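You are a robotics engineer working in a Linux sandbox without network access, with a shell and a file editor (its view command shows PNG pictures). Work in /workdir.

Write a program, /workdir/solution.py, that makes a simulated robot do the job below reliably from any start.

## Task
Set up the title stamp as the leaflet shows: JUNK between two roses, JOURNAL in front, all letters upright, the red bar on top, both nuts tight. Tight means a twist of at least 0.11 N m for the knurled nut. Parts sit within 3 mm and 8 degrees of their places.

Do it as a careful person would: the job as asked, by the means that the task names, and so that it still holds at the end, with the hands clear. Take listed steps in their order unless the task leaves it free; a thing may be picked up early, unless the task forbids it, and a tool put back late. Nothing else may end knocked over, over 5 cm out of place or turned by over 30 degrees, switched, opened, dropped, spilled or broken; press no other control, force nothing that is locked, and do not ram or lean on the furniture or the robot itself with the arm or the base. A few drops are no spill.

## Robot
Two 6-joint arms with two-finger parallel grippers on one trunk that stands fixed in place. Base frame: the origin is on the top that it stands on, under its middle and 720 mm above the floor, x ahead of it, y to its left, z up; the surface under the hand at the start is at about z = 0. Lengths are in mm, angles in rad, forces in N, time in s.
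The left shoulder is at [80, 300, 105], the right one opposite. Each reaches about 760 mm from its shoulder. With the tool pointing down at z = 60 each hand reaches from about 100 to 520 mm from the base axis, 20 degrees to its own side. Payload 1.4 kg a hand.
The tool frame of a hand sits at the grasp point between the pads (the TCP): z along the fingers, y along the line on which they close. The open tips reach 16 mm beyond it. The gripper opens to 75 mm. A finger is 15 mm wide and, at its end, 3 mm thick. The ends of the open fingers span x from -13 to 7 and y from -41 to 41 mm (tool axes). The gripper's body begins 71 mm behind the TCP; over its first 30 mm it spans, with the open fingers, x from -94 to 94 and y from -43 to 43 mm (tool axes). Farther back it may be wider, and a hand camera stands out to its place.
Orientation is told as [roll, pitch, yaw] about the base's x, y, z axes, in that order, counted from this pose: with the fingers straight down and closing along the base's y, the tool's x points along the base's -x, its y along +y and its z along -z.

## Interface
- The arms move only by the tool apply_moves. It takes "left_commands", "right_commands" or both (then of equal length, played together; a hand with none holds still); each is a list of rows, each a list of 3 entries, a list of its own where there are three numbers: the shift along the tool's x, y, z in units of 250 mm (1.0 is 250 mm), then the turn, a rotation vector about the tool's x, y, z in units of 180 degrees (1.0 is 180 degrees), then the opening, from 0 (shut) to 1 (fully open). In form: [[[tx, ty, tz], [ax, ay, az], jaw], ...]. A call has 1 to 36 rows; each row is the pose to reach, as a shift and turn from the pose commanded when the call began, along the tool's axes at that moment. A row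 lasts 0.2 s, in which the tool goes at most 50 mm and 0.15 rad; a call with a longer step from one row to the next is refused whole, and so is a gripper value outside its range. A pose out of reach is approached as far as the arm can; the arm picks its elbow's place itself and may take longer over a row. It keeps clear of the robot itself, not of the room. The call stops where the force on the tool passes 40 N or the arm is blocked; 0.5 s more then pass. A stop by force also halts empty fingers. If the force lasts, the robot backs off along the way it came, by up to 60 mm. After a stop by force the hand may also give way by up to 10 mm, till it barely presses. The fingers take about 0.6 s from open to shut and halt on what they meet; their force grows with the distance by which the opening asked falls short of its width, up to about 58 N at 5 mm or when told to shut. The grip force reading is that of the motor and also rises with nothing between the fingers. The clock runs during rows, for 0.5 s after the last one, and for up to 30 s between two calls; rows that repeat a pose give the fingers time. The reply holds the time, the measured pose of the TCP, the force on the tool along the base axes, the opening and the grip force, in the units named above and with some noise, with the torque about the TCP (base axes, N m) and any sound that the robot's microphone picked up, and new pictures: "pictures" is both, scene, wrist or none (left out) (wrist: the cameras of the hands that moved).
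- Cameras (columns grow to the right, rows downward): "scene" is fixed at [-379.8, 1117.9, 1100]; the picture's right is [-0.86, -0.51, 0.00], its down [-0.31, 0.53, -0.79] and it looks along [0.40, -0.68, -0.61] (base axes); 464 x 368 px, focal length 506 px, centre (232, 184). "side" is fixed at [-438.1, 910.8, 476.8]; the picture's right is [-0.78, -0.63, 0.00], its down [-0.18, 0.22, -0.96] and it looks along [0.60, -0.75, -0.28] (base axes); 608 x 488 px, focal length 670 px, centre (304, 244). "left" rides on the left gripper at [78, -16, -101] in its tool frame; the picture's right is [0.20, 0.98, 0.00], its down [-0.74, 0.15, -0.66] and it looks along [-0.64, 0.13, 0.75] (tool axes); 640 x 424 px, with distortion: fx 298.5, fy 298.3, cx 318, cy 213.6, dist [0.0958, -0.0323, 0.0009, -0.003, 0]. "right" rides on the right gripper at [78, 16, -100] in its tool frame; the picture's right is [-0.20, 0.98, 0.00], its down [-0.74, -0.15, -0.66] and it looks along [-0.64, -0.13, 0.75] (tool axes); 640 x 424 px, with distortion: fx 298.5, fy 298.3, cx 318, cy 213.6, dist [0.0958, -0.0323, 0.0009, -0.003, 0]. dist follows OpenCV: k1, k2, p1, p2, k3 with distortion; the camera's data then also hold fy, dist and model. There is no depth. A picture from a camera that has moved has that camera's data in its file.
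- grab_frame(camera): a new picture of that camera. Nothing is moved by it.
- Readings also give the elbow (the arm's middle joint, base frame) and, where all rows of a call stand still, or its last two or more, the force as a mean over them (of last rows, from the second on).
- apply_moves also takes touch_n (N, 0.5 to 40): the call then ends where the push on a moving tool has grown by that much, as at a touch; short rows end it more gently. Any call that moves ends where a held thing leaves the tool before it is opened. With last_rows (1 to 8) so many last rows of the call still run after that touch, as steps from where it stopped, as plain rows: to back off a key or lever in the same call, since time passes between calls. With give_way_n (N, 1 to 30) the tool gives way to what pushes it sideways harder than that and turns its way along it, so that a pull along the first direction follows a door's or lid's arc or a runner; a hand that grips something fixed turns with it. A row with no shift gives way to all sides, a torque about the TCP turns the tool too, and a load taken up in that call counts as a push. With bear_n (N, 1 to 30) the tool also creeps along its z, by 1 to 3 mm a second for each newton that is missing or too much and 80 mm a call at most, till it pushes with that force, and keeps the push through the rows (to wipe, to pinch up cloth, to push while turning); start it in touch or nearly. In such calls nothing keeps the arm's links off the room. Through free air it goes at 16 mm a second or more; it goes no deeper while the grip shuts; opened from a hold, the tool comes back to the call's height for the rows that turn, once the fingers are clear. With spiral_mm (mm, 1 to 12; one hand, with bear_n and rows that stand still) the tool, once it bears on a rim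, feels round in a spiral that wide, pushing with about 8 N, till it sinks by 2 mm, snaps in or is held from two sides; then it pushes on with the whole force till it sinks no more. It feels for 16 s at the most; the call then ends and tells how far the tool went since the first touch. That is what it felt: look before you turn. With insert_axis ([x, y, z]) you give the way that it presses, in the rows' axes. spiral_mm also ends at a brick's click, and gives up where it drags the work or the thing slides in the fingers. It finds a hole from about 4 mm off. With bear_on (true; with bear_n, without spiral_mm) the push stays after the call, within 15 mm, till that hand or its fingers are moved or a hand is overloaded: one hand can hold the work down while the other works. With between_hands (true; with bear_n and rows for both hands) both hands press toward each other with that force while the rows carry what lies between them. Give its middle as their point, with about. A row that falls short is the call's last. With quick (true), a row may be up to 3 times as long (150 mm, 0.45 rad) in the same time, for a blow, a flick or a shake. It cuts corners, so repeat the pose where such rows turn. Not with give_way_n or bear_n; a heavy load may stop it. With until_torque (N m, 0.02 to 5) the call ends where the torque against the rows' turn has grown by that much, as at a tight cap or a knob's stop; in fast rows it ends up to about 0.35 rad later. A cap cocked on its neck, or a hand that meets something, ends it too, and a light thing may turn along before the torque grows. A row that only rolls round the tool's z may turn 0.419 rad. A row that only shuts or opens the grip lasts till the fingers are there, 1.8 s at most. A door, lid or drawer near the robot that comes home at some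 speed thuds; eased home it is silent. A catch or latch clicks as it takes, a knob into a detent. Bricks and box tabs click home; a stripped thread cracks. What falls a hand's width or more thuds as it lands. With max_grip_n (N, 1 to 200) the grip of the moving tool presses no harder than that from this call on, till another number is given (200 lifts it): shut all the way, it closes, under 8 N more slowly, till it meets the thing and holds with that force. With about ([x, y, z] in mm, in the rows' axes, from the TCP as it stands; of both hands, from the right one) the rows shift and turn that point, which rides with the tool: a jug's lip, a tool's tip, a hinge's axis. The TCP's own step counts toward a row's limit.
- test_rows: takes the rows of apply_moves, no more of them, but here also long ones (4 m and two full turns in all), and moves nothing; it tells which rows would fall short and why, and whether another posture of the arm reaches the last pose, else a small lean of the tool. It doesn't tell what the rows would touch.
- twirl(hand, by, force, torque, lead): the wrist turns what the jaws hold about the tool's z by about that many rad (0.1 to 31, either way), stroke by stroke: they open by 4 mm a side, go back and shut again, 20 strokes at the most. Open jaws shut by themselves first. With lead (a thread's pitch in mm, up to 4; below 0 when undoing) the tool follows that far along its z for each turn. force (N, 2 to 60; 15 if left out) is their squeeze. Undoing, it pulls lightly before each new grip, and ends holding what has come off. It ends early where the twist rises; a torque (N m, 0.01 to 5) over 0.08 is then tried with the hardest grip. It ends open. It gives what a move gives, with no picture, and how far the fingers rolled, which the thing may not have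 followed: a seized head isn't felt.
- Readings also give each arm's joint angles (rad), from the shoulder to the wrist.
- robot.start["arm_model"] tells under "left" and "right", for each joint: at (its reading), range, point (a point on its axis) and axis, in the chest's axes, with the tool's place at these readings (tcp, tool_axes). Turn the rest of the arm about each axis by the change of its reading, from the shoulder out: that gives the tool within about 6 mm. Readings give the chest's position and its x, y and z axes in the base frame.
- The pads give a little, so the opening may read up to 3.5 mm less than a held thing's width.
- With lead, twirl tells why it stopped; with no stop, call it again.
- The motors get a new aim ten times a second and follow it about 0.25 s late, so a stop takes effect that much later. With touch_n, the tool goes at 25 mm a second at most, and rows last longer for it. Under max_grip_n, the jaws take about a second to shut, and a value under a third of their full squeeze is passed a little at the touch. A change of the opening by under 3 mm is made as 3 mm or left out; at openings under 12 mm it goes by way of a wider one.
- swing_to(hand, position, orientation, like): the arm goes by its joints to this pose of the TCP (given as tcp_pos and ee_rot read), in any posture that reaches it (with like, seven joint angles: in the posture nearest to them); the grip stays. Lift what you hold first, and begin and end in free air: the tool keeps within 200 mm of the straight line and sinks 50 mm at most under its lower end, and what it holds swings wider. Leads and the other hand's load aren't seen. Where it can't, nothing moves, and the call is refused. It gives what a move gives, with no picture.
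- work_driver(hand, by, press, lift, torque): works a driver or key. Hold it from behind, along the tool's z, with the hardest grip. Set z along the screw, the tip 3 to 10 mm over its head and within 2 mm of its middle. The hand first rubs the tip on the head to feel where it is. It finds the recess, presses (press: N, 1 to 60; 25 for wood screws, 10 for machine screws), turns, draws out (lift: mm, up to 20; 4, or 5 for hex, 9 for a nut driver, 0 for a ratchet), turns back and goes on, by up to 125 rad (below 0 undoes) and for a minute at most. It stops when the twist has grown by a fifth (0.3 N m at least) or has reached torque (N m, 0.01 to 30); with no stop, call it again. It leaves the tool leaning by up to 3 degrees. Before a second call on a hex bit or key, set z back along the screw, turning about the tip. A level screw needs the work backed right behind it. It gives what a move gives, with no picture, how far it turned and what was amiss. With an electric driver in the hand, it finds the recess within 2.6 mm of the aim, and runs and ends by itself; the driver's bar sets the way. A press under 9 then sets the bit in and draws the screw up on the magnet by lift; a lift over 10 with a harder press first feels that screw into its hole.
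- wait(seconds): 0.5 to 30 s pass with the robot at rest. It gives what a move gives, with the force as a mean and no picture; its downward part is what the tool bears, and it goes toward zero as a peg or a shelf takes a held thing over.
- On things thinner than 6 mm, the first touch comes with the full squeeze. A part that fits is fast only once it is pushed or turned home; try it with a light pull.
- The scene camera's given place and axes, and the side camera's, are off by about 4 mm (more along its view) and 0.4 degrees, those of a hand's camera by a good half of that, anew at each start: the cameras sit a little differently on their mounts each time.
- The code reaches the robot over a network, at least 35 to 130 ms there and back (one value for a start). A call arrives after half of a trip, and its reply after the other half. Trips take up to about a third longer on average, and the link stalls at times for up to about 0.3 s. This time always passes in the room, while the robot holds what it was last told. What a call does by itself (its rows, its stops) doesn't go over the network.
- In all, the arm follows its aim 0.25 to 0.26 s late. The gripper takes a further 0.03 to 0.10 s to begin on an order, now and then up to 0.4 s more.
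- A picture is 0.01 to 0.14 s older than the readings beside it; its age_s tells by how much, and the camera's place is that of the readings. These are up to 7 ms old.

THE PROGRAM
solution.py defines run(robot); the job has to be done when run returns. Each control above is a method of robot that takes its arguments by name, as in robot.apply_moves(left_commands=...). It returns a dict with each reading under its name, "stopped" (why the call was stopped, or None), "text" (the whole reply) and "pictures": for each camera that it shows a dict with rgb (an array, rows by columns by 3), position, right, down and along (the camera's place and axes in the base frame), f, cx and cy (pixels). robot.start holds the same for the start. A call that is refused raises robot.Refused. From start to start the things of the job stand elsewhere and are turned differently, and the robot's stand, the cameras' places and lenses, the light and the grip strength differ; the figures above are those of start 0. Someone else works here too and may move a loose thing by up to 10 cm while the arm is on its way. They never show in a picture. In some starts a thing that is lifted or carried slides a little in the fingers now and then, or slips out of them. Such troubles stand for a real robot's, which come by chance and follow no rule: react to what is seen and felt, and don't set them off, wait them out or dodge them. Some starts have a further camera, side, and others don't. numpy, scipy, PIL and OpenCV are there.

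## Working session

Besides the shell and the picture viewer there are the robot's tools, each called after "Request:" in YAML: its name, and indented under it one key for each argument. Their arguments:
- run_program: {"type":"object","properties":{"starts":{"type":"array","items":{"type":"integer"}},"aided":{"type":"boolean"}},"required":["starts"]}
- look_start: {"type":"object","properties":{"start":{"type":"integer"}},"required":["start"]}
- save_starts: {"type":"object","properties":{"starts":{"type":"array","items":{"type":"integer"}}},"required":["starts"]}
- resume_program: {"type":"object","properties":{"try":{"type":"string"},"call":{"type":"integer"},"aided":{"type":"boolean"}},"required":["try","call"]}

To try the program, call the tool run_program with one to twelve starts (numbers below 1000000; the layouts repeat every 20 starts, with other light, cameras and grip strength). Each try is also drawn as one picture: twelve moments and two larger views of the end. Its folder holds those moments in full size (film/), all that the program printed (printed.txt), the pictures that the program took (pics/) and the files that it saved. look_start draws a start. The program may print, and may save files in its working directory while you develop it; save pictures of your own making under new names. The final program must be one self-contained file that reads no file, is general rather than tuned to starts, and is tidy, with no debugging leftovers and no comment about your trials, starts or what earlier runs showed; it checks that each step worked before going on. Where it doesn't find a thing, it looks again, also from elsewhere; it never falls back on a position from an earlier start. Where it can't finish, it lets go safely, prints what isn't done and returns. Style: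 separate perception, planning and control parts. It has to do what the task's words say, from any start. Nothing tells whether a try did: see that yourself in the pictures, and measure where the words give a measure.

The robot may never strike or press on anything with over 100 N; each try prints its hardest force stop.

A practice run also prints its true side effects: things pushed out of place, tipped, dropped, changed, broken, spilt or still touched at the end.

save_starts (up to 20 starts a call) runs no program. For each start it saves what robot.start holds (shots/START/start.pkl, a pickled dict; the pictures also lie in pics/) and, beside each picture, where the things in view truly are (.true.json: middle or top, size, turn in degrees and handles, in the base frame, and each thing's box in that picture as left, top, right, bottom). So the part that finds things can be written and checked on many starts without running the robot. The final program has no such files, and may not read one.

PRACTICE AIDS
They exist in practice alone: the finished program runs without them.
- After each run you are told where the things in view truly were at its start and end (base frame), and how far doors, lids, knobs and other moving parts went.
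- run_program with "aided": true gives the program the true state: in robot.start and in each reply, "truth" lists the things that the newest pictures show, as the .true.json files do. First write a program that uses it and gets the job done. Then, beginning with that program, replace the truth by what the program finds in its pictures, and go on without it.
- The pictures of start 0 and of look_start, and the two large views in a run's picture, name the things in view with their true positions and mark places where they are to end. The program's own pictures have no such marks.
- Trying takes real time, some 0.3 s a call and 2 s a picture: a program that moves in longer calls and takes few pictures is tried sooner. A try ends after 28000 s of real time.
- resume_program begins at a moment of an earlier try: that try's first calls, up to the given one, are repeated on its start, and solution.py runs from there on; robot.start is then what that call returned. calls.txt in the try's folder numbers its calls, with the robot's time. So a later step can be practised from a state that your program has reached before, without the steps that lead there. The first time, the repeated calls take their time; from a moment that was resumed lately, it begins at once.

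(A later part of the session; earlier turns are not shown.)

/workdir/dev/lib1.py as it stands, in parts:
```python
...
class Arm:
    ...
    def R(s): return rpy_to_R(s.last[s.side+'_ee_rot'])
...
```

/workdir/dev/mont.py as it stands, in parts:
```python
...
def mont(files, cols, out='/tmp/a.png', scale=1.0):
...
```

```bash
cd /workdir; ls; ls dev runs; wc -l dev/*; cat dev/kin.py dev/lib1.py dev/cam.py dev/mont.py
```

```text
dev
pics
runs
shots
solution.py
start0
dev:
ba.py
cam.py
kin.py
lib0.py
lib1.py
mont.py

runs:
002_start1
003_start1
004_start1
005_start0
005_start12
005_start13
005_start14
005_start16
005_start18
005_start2
005_start3
005_start5
005_start6
005_start8
005_start9
  106 dev/ba.py
   25 dev/cam.py
   51 dev/kin.py
   32 dev/lib0.py
   33 dev/lib1.py
   14 dev/mont.py
  261 total
import numpy as np
from scipy.spatial.transform import Rotation as Rot
R0 = np.diag([-1.0, 1.0, -1.0])
def rpy_to_R(r): return Rot.from_euler('xyz', r).as_matrix() @ R0
def R_to_rpy(R): return Rot.from_matrix(R @ R0).as_euler('xyz')
def rodr(w):
    t = np.linalg.norm(w)
    if t < 1e-12: return np.eye(3)
    k = w/t; K = np.array([[0,-k[2],k[1]],[k[2],0,-k[0]],[-k[1],k[0],0]])
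    return np.eye(3)+np.sin(t)*K+(1-np.cos(t))*K@K
def rlog(R): return Rot.from_matrix(R).as_rotvec()
class Kin:
    def __init__(s, start, side):
        m = start['arm_model'][side]
        s.idx = [i for i,a in enumerate(m['axis']) if np.linalg.norm(a) > .5]
        s.at = np.array(m['at'])[s.idx]; s.rng = np.array(m['range'])[s.idx]
        c = np.array([0,0,105.])
        s.pt = np.array(m['point'])[s.idx]+c
        s.ax = np.array(m['axis'])[s.idx]; s.ax /= np.linalg.norm(s.ax,axis=1)[:,None]
        s.tcp = np.array(m['tcp'])+c
        s.R = Rot.from_matrix(np.array(m['tool_axes']).T).as_matrix()
    def fk(s, q, jac=False):
        R, t = np.eye(3), np.zeros(3); A=[];P=[]
        for i in range(6):
            A.append(R@s.ax[i]); P.append(R@s.pt[i]+t)
            Ri = rodr(s.ax[i]*(q[i]-s.at[i]))
            t = R@(s.pt[i]-Ri@s.pt[i])+t; R = R@Ri
        p = R@s.tcp+t
        if jac:
            A=np.array(A);P=np.array(P)
            return p, R@s.R, np.vstack([np.cross(A,p-P).T, A.T])
        return p, R@s.R
    def seed(s, p, R):
        q = s.at.copy()
        d = np.arctan2(p[1]-s.pt[0][1], p[0]-s.pt[0][0])
        q[0] = d*s.ax[0][2]
        yaw = np.arctan2(R[1,1],R[0,1])-np.pi/2
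        q[5] = ((yaw-d+np.pi)%(2*np.pi)-np.pi)*np.sign(s.ax[5][2])
        return q
    def ik(s, p, R, q0=None):
        q = s.seed(p,R) if q0 is None else np.array(q0,float)
        W = np.array([1,1,1,200,200,200.])
        for it in range(60):
            pp,RR,J = s.fk(q,True)
            e = np.r_[p-pp, rlog(R@RR.T)]*W
            if np.linalg.norm(e)<1e-3: break
            J = J*W[:,None]
            dq = np.linalg.solve(J.T@J+np.eye(6)*1.0, J.T@e)
            q = q+dq*min(1,0.3/np.abs(dq).max())
        margin = np.minimum(q-s.rng[:,0], s.rng[:,1]-q).min()
        return q, (margin if np.linalg.norm(e)<0.05 else -9)
import pickle, time
LOG = []
class Arm:
    def __init__(s, robot, side):
        s.robot, s.side = robot, side
        s.last = robot.start
        s.cp = np.array(robot.start[side+'_tcp_pos'], float)
        s.cR = rpy_to_R(robot.start[side+'_ee_rot'])
        s.jaw = robot.start[side+'_width']/75
        s.jaw = min(1.0, s.jaw)
        s.kin = Kin(robot.start, side) if 'arm_model' in robot.start else None
    def p(s): return np.array(s.last[s.side+'_tcp_pos'])
    def R(s): return rpy_to_R(s.last[s.side+'_ee_rot'])
    def row(s, p, R):
        return [list(s.cR.T @ (np.array(p) - s.cp)/250), list(rlog(s.cR.T @ R)/np.pi), s.jaw]
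    def play(s, poses, pictures='none', tag='', quiet=False, **kw):
        r = s.robot.apply_moves(**{s.side+'_commands': [s.row(*x) for x in poses]}, pictures=pictures, **kw)
        s.cp, s.cR, s.last = np.array(poses[-1][0], float), poses[-1][1], r
        LOG.append(dict(tag=tag, side=s.side, cp=s.cp, cR=s.cR, r=r, poses=poses))
        extra = [f'{k}: {v}' for k,v in r.items() if 'reach' in k or 'sound' in k]
        if not quiet: print(f"{tag} t={r['time']} {s.side} cmd {np.round(s.cp,1)} {np.round(R_to_rpy(s.cR),3)} -> err {np.round(s.p()-s.cp,1)} {np.round(rlog(s.R()@s.cR.T),3)} F {r[s.side+'_wrist_force']} w {r[s.side+'_width']} stop {r['stopped']} {extra}")
        if r['stopped'] or any('reach' in e for e in extra): s.cp, s.cR = s.p(), s.R()
        return r
    def go(s, p, rpy=(0,0,0), jaw=None, pictures='wrist', step=40, hold=1, tag='', **kw):
        R = rpy_to_R(rpy); p = np.array(p,float)
        if s.kin and s.kin.ik(p,R)[1] < 0.01: print('skip', p, rpy, s.kin.ik(p,R)); return None
        if jaw is not None: s.jaw = jaw
        w = rlog(s.cR.T @ R)
        n = int(max(1, np.ceil(np.linalg.norm(p-s.cp)/step), np.ceil(np.linalg.norm(w)/0.14)))
        poses = [(s.cp+(p-s.cp)*k/n, s.cR@rodr(w*k/n)) for k in range(1,n+1)]
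        return s.play(poses+[poses[-1]]*hold, pictures, tag, **kw)
def dump():
    pickle.dump(LOG, open('log.pkl', 'wb'))
import numpy as np, cv2
from kin import *
class Cam:
    def __init__(s, pic):
        s.rgb = pic['rgb']; s.t = np.array(pic['position'],float)
        s.R = Rot.from_matrix(np.array([pic['right'],pic['down'],pic['along']]).T).as_matrix()
        s.fx = pic['f']; s.fy = pic.get('fy',pic['f']); s.cx, s.cy = pic['cx'], pic['cy']
        s.d = np.array(pic.get('dist',np.zeros(5)),float)
    def pix(s, Q):
        z = np.maximum(Q[...,2],1e-3); x, y = Q[...,0]/z, Q[...,1]/z
        r2 = np.minimum(x*x+y*y,2.2); k1,k2,p1,p2,k3 = s.d
        g = 1+r2*(k1+r2*(k2+r2*k3))
        return np.stack([s.fx*(x*g+2*p1*x*y+p2*(r2+2*x*x))+s.cx, s.fy*(y*g+p1*(r2+2*y*y)+2*p2*x*y)+s.cy],-1)
    def proj(s, P): return s.pix((np.asarray(P,float)-s.t)@s.R)
    def ray(s, uv):
        K=np.array([[s.fx,0,s.cx],[0,s.fy,s.cy],[0,0,1]])
        xy=cv2.undistortPointsIter(np.asarray(uv,float).reshape(-1,1,2),K,s.d,None,None,(3,30,1e-8)).reshape(-1,2)
        return np.c_[xy,np.ones(len(xy))]@s.R.T
    def hit(s, uv, z):
        d=s.ray(uv); return s.t+d*((z-s.t[2])/d[:,2])[:,None]
    def top(s, z, x0,x1,y0,y1,res=0.5, img=None):
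        xs=np.arange(x1,x0,-res); ys=np.arange(y1,y0,-res)
        X,Y=np.meshgrid(xs,ys,indexing='ij')
        uv=s.proj(np.stack([X,Y,np.full_like(X,z)],-1)).astype(np.float32)
        return cv2.remap(s.rgb if img is None else img,uv[...,0],uv[...,1],cv2.INTER_CUBIC)
import sys, cv2, numpy as np
def mont(files, cols, out='/tmp/a.png', scale=1.0):
    ims=[]
    for f in files:
        im=cv2.imread(f) if isinstance(f,str) else f
        if scale!=1: im=cv2.resize(im,None,fx=scale,fy=scale,interpolation=cv2.INTER_CUBIC if scale>1 else cv2.INTER_AREA)
        if isinstance(f,str): cv2.putText(im,f.split('/')[-1][:-4],(5,18),0,0.5,(0,255,255),1)
        ims.append(im)
    h=max(i.shape[0] for i in ims); w=max(i.shape[1] for i in ims)
    ims=[cv2.copyMakeBorder(i,0,h-i.shape[0],0,w-i.shape[1],0) for i in ims]
    while len(ims)%cols: ims.append(np.zeros_like(ims[0]))
    cv2.imwrite(out,np.vstack([np.hstack(ims[i:i+cols]) for i in range(0,len(ims),cols)]))
if __name__=='__main__':
    mont(sys.argv[3:],int(sys.argv[1]),scale=float(sys.argv[2]))
```

```bash
cd /workdir; cat dev/ba.py; tail -60 solution.py
```

```text
import sys; sys.path.insert(0,'/workdir/dev')
from cam import *; from mont import mont
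import pickle, copy
from scipy.optimize import least_squares
from scipy.ndimage import gaussian_filter1d
def samp(img, uv):
    sh=uv.shape[:-1]
    m=uv.reshape(sh[0],-1,2).astype(np.float32)
    o=cv2.remap(img,m[...,0],m[...,1],cv2.INTER_LINEAR,borderMode=cv2.BORDER_REPLICATE)
    return o.reshape(sh+img.shape[2:])
def occluded(t,P,boxes):
    d=P-t; d=np.where(np.abs(d)<1e-9,1e-9,d)
    out=np.zeros(len(P),bool)
    for lo,hi in boxes:
        a=(np.array(lo)-t)/d; b=(np.array(hi)-t)/d
        tn=np.minimum(a,b).max(1); tf=np.maximum(a,b).min(1)
        out|=(tn<tf)&(tn*np.linalg.norm(d,axis=1)<np.linalg.norm(d,axis=1)-1.0)
    return out
PAR=dict(hx=280.,hy=30.,hz=20.,hw=38.,hl=96.,pitch=19.5,row=21.,pk=8.5,pky=8.5,gx=4.,gy=10.,gpx=20.,gpy=20.,rw=14.,rl=92.,rz=14.,sw=7.)
def rect(cx,cy,z,a,b,n1,n2,kind,m=1.5):
    o=[]
    for s in (-1,1):
        for v in np.linspace(-1,1,n2): o.append((cx+s*a,cy+v*(b-m),z,0,1,0,s,0,kind))
        for v in np.linspace(-1,1,n1): o.append((cx+v*(a-m),cy+s*b,z,1,0,0,0,s,kind))
    return o
STAMPS=[(x,30+s*y) for x in (250,310) for s in (-1,1) for y in (145,195,245,295)]
def model(p):
    o=[]
    o+=rect(p['hx'],p['hy'],p['hz'],p['hw'],p['hl'],12,30,0)
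    for r,n in ((-1,7),(1,6)):
        for i in range(n): o+=rect(p['hx']+r*p['row'],p['hy']+(i-(n-1)/2)*p['pitch'],p['hz'],p['pk'],p['pky'],3,3,1,3)
    for x,y in STAMPS: o+=rect(x,y,48,p['sw'],p['sw'],3,3,2,3)
    for x in (250,310):
        for y in (250,-190): o+=rect(x,y,p['rz'],p['rw'],p['rl'],4,20,3)
    for i in range(-5,7):
        for j in range(-18,19):
            o.append((300+p['gx']+i*p['gpx'],30+p['gy']+(j+.5)*p['gpy'],6,0,1,0,0,0,4))
            o.append((300+p['gx']+(i+.5)*p['gpx'],30+p['gy']+j*p['gpy'],6,1,0,0,0,0,4))
    return np.array(o)
def boxes(p):
    b=[((x-8,y-8,6),(x+8,y+8,48)) for x,y in STAMPS]
    b+=[((p['hx']-p['hw'],p['hy']-p['hl'],0),(p['hx']+p['hw'],p['hy']+p['hl'],p['hz']))]
    b+=[((272,30+s*80-8,0),(288,30+s*80+8,72)) for s in (-1,1)]
    b+=[((x-p['rw'],y-p['rl'],0),(x+p['rw'],y+p['rl'],p['rz'])) for x in (250,310) for y in (250,-190)]
    b+=[((365,-70,0),(405,130,22))]
    return b
def fingermask(c):
    m=np.zeros(c.rgb.shape[:2],np.uint8)
    for poly in ([(228,148),(242,150),(190,380),(90,400),(30,310)],[(392,180),(410,178),(500,290),(570,390),(375,380)],[(60,370),(310,335),(570,340),(570,424),(60,424)]):
        cv2.fillPoly(m,[np.array(poly)],1)
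    return m>0
def measure(c,M,bx,r,kinds):
    P=M[:,:3]; uv=c.proj(P); T=c.proj(P+M[:,3:6])-uv; T/=np.linalg.norm(T,axis=1)[:,None]+1e-9
    N=np.c_[-T[:,1],T[:,0]]
    Q=(P-c.t)@c.R
    ok=(Q[:,2]>30)&(uv[:,0]>4)&(uv[:,0]<635)&(uv[:,1]>4)&(uv[:,1]<419)&np.isin(M[:,8],kinds)&(Q[:,2]<330)
    ok&=~occluded(c.t,P,bx)
    ok[ok]&=~fingermask(c)[uv[ok,1].astype(int),uv[ok,0].astype(int)]
    i=np.nonzero(ok)[0]; uv,T,N=uv[i],T[i],N[i]
    out=c.proj(P[i]+np.c_[M[i,6:8],np.zeros(len(i))])-uv
    N*=np.where((out*N).sum(1)<0,-1,1)[:,None]
    s=np.arange(-r-4,r+4.01,.25); a=np.arange(-2,2.1,1)
    g=uv[:,None,None]+s[None,:,None,None]*N[:,None,None]+a[None,None,:,None]*T[:,None,None]
    img=(c.rgb/255.).astype(np.float32)
    pr=samp(img,g).mean(2)
    lum=pr.mean(2)
    d1=gaussian_filter1d(pr,3,axis=1,order=1)*4
    d2=-gaussian_filter1d(lum,4,axis=1,order=2)*16
    k=M[i,8][:,None]
    sc=np.where(k==4,d2*4,np.where(k==1,d1.mean(2),np.where(k==2,-d1.mean(2),np.linalg.norm(d1,axis=2))))
    sc=sc[:,16:-16]; s=s[16:-16]
    j=sc.argmax(1); v=sc[np.arange(len(j)),j]
    good=(j>0)&(j<len(s)-1)&(v>0.012)
    blue=(pr[:,:,2]-pr[:,:,0]).min(1)>0.05
    good&=(k[:,0]!=4)|blue
    j=np.clip(j,1,len(s)-2); ii=np.arange(len(j))
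    off=s[j]+.25*.5*(sc[ii,j-1]-sc[ii,j+1])/np.minimum(sc[ii,j-1]-2*v+sc[ii,j+1],-1e-9)
    return i[good],(uv+off[:,None]*N)[good],N[good]
def moved(c,x):
    c=copy.copy(c); c.t=c.t+x[:3]; c.R=rodr(x[3:6]/200)@c.R; return c
def fitpose(c,M,bx,sched):
    for r,kinds in sched:
        i,uv,N=measure(c,M,bx,r,kinds)
        if len(i)<10: return c,0,9
        f=lambda x:np.r_[((moved(c,x).proj(M[i,:3])-uv)*N).sum(1),x*.02]
        o=least_squares(f,np.zeros(6),loss='cauchy',f_scale=max(.5,r/6))
        c=moved(c,o.x)
    return c,len(i),np.median(np.abs(o.fun))
def draw(c,M,bx,sc=2):
    im=cv2.resize(c.rgb[...,::-1],None,fx=sc,fy=sc,interpolation=cv2.INTER_CUBIC)
    P=M[:,:3]; ok=~occluded(c.t,P,bx)&(((P-c.t)@c.R)[:,2]>30)
    for u in c.proj(P[ok]):
        if np.abs(u).max()<700: cv2.circle(im,tuple(np.round(((u+.5)*sc-.5)*16).astype(int)),16,(0,0,255),-1,cv2.LINE_AA,4)
    return im
def circ(x,y,z,r,n=40):
    a=np.linspace(0,2*np.pi,n); return np.c_[x+r*np.cos(a),y+r*np.sin(a),np.full(n,z)]
def zoom(c,P,curves,half=40,sc=6,rot=True,gain=1.0):
    u=np.round(c.proj(P)).astype(int)
    big=cv2.copyMakeBorder(c.rgb[...,::-1],200,200,200,200,0)
    im=cv2.resize(big[u[1]+200-half:u[1]+200+half,u[0]+200-half:u[0]+200+half],None,fx=sc,fy=sc,interpolation=cv2.INTER_CUBIC)
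    im=(255*(im/255.)**(1/gain)).astype(np.uint8)
    for cv in curves:
        q=((c.proj(cv)-u+half+.5)*sc-.5)
        for w in q: cv2.circle(im,tuple(np.round(w*16).astype(int)),14,(0,255,0),-1,cv2.LINE_AA,4)
    return cv2.rotate(im,cv2.ROTATE_180) if rot else im
def seg(a,b,n=20): return np.linspace(np.array(a,float),np.array(b,float),n)
            J = J*W[:,None]
            dq = np.linalg.solve(J.T@J+np.eye(6)*1.0, J.T@e)
            q = q+dq*min(1,0.3/np.abs(dq).max())
        margin = np.minimum(q-s.rng[:,0], s.rng[:,1]-q).min()
        return q, (margin if np.linalg.norm(e)<0.05 else -9)
import pickle, time
LOG = []
class Arm:
    def __init__(s, robot, side):
        s.robot, s.side = robot, side
        s.last = robot.start
        s.cp = np.array(robot.start[side+'_tcp_pos'], float)
        s.cR = rpy_to_R(robot.start[side+'_ee_rot'])
        s.jaw = robot.start[side+'_width']/75
        s.jaw = min(1.0, s.jaw)
        s.kin = Kin(robot.start, side) if 'arm_model' in robot.start else None
    def p(s): return np.array(s.last[s.side+'_tcp_pos'])
    def R(s): return rpy_to_R(s.last[s.side+'_ee_rot'])
    def row(s, p, R):
        return [list(s.cR.T @ (np.array(p) - s.cp)/250), list(rlog(s.cR.T @ R)/np.pi), s.jaw]
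    def play(s, poses, pictures='none', tag='', quiet=False, **kw):
        r = s.robot.apply_moves(**{s.side+'_commands': [s.row(*x) for x in poses]}, pictures=pictures, **kw)
        s.cp, s.cR, s.last = np.array(poses[-1][0], float), poses[-1][1], r
        LOG.append(dict(tag=tag, side=s.side, cp=s.cp, cR=s.cR, r=r, poses=poses))
        extra = [f'{k}: {v}' for k,v in r.items() if 'reach' in k or 'sound' in k]
        if not quiet: print(f"{tag} t={r['time']} {s.side} cmd {np.round(s.cp,1)} {np.round(R_to_rpy(s.cR),3)} -> err {np.round(s.p()-s.cp,1)} {np.round(rlog(s.R()@s.cR.T),3)} F {r[s.side+'_wrist_force']} w {r[s.side+'_width']} stop {r['stopped']} {extra}")
        if r['stopped'] or any('reach' in e for e in extra): s.cp, s.cR = s.p(), s.R()
        return r
    def go(s, p, rpy=(0,0,0), jaw=None, pictures='wrist', step=40, hold=1, tag='', **kw):
        R = rpy_to_R(rpy); p = np.array(p,float)
        if s.kin and s.kin.ik(p,R)[1] < 0.01: print('skip', p, rpy, s.kin.ik(p,R)); return None
        if jaw is not None: s.jaw = jaw
        w = rlog(s.cR.T @ R)
        n = int(max(1, np.ceil(np.linalg.norm(p-s.cp)/step), np.ceil(np.linalg.norm(w)/0.14)))
        poses = [(s.cp+(p-s.cp)*k/n, s.cR@rodr(w*k/n)) for k in range(1,n+1)]
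        return s.play(poses+[poses[-1]]*hold, pictures, tag, **kw)
def dump():
    pickle.dump(LOG, open('log.pkl', 'wb'))
def run(robot):
    A = {s: Arm(robot, s) for s in ('left', 'right')}
    LOG.append(dict(tag='start', r=robot.start))
    T = robot.start['truth']
    o = np.array([T[0]['centre'][0]-35, T[0]['centre'][1]-295, 0])
    h = np.pi/2
    try:
        for s, g in (('left', 1), ('right', -1)):
            A[s].go([240, 230*g, 140], (0,0,-g*h/2), tag='look')
        for s, g in (('left', 1), ('right', -1)):
            a = A[s]; b = np.array([60, 300*g, 0])
            d = o-b; r = np.linalg.norm(d); az = np.arctan2(d[1], d[0])
            a.go(b+d/r*min(r, 370)+[0,0,120], (0,0,az), jaw=0, tag='holder')
            a.go(o+[30, g*220, 110], (0,0,0), tag='rack')
            a.go(o+[5, g*240, 110], (0,0,-g*h), tag='rack2')
            a.go(o+[5, g*150, 110], (0,0,-g*h), tag='rack3')
            for y in (150, 0):
                d = o+[100, g*y, 0]-b; r = np.linalg.norm(d); az = np.arctan2(d[1], d[0])
                a.go(b+d/r*min(r-10, 380)+[0,0,115], (0,0,az/2), tag='bar')
            a.go([240, 300*g, 140], (0,0,0), tag='park', pictures='none')
    finally:
        dump()
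```

View /workdir/start0/pics/000_side.png

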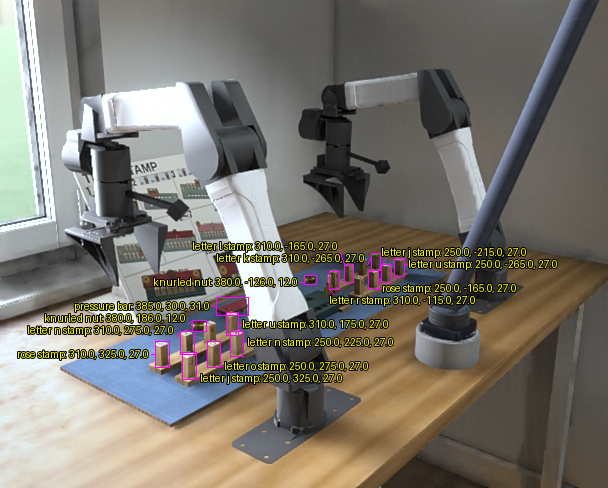

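```bash
cd /workdir; ls runs/005_start0/pics | head -40; python3 - <<'E'
import sys; sys.path.insert(0,'dev')
from mont import mont
import pickle, numpy as np
L=pickle.load(open('runs/005_start0/log.pkl','rb'))
ims=[]
for e in L[1:]:
    for k,p in e['r']['pictures'].items():
        print(e['tag'],k,np.round(p['position']))
        ims.append(p['rgb'][...,::-1].copy())
mont(ims[:1]+ims[2:8]+ims[8:10],3)
E
```

```text
000_left.json
000_left.png
000_right.json
000_right.png
000_scene.json
000_scene.png
000_side.json
000_side.png
001_left.json
001_left.png
002_right.json
002_right.png
003_left.json
003_left.png
005_left.json
005_left.png
006_left.json
006_left.png
008_left.json
008_left.png
009_left.json
009_left.png
010_left.json
010_left.png
013_right.json
013_right.png
014_right.json
014_right.png
016_right.json
016_right.png
017_right.json
017_right.png
018_right.json
018_right.png
020_right.json
020_right.png
look left [173. 273. 240.]
look right [ 173. -272.  239.]
holder left [213.  82. 220.]
rack left [228. 235. 210.]
rack2 left [263. 347. 210.]
rack3 left [262. 260. 210.]
bar left [284. 182. 215.]
bar left [269.  67. 216.]
holder right [205. -46. 220.]
rack right [ 227. -172.  209.]
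rack2 right [ 264. -286.  210.]
rack3 right [ 263. -197.  209.]
bar right [ 286. -129.  213.]
bar right [244. -42. 214.]
```

View /tmp/a.png

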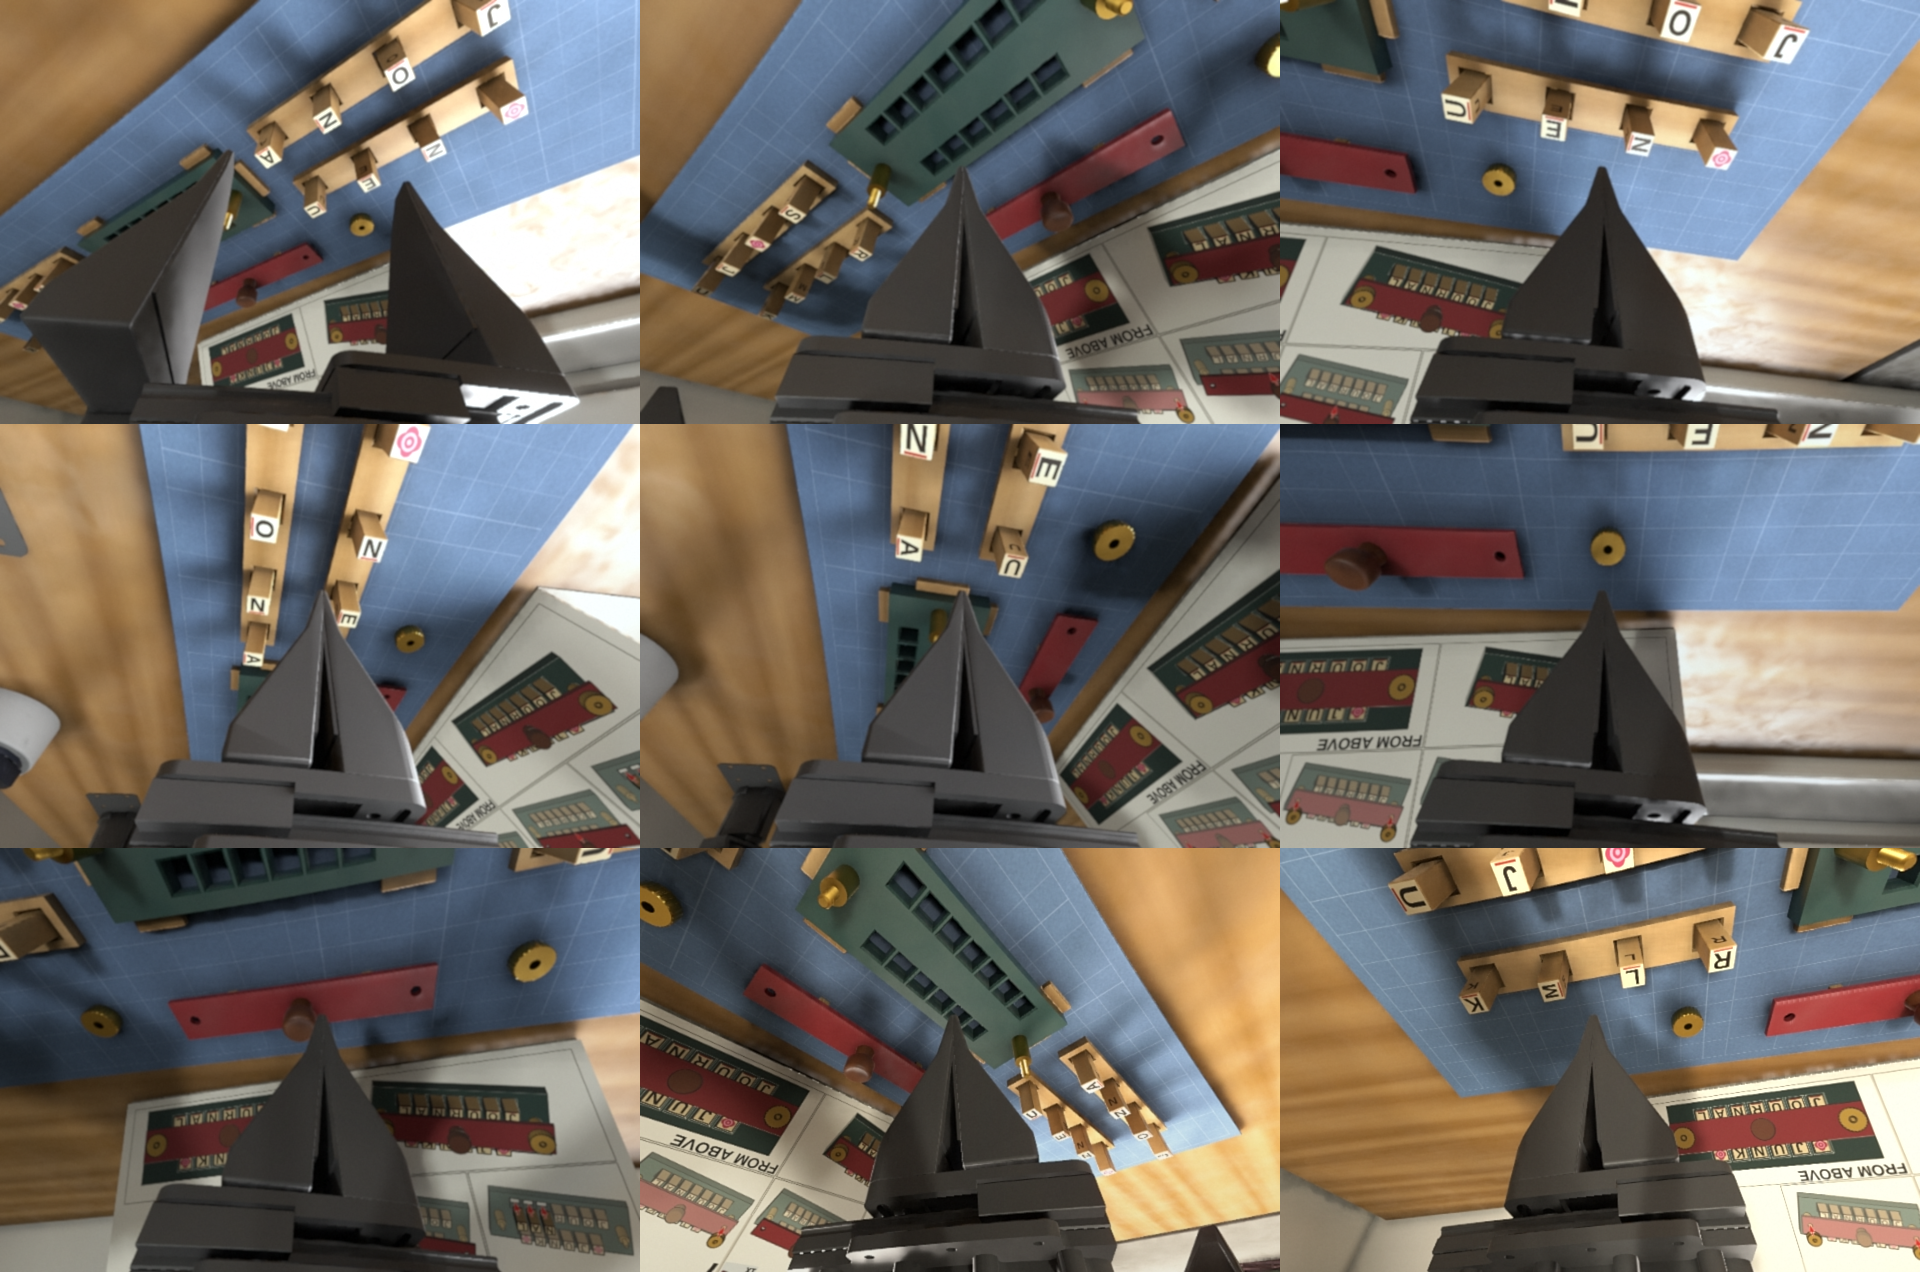

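```bash
mkdir -p /workdir/src; cd /workdir; python3 - <<'E'
import sys; sys.path.insert(0,'dev')
from ba import *
cs=pickle.load(open('/tmp/cs3.pkl','rb'))
print(type(cs),len(cs))
L=pickle.load(open('runs/004_start1/log.pkl','rb'))
print([e['tag'] for e in L])
print(L[0]['r']['truth'][0], [k for k in L[1]['r']['pictures']['left'] if k!='rgb'] if 'left' in L[1]['r']['pictures'] else '')
for i,c in (cs.items() if isinstance(cs,dict) else enumerate(cs)): print(i,np.round(c.t), np.round(c.R[:,2],2))
E
```

```text
<class 'tuple'> 2
['start', 'rack', 'rack', 'rack', 'holder', 'holder', 'holder', 'holder', 'holder', 'holder', 'rack', 'rack', 'holder', 'holder', 'holder', 'holder', 'holder', 'holder', 'fr0', 'fr0', 'fr0', 'fr0', 'fr0', 'fr0', 'fr0', 'fr0', 'fr0', 'fr0', 'fr0', 'fr0', 'fr0', 'fr0', 'fr0', 'fr0', 'fr0', 'fr0', 'fr0', 'fr0', 'fr1', 'fr1', 'fr1', 'fr1', 'fr1', 'fr1', 'fr1', 'fr1', 'fr1', 'fr1', 'fr1', 'fr1', 'fr1', 'fr1', 'fr1', 'fr1', 'fr1', 'fr1', 'fr1', 'fr1', 'fr2', 'fr2', 'fr2', 'fr2', 'fr2', 'fr2', 'fr2', 'fr2', 'fr2', 'fr2', 'fr2', 'fr2', 'fr2', 'fr2', 'fr2', 'fr2', 'fr2', 'fr2', 'fr2', 'fr2', 'bar', 'bar', 'leaf', 'leaf', 'leaf', 'leaf', 'rose', 'rose']
{'name': 'rose stamp', 'centre': [310.0, 325.0, 27.0], 'size': [14.0, 14.0, 42.0], 'yaw': -90.0, 'tilt': 0, 'foot_top_z': [6.0, 48.0]} ['position', 'right', 'down', 'along', 'f', 'cx', 'cy', 'fy', 'dist', 'model', 'age_s']Traceback (most recent call last):
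  File "<stdin>", line 8, in <module>
AttributeError: 'dict' object has no attribute 't'
```

```bash
cd /workdir; python3 - <<'E'
import sys; sys.path.insert(0,'dev')
from mont import mont
import pickle, numpy as np, cv2
ims=[]
for s in (0,2,3,5,6,8,9,12,13,14,16,18):
    L=pickle.load(open(f'runs/005_start{s}/log.pkl','rb'))
    e=[e for e in L[1:] if e['tag']=='holder'][s%2]
    im=list(e['r']['pictures'].values())[0]['rgb'][:300,:,::-1].copy()
    cv2.putText(im,str(s),(5,20),0,.7,(0,255,255),2)
    ims.append(im)
mont(ims,3)
E
```

```text
(no output)
```

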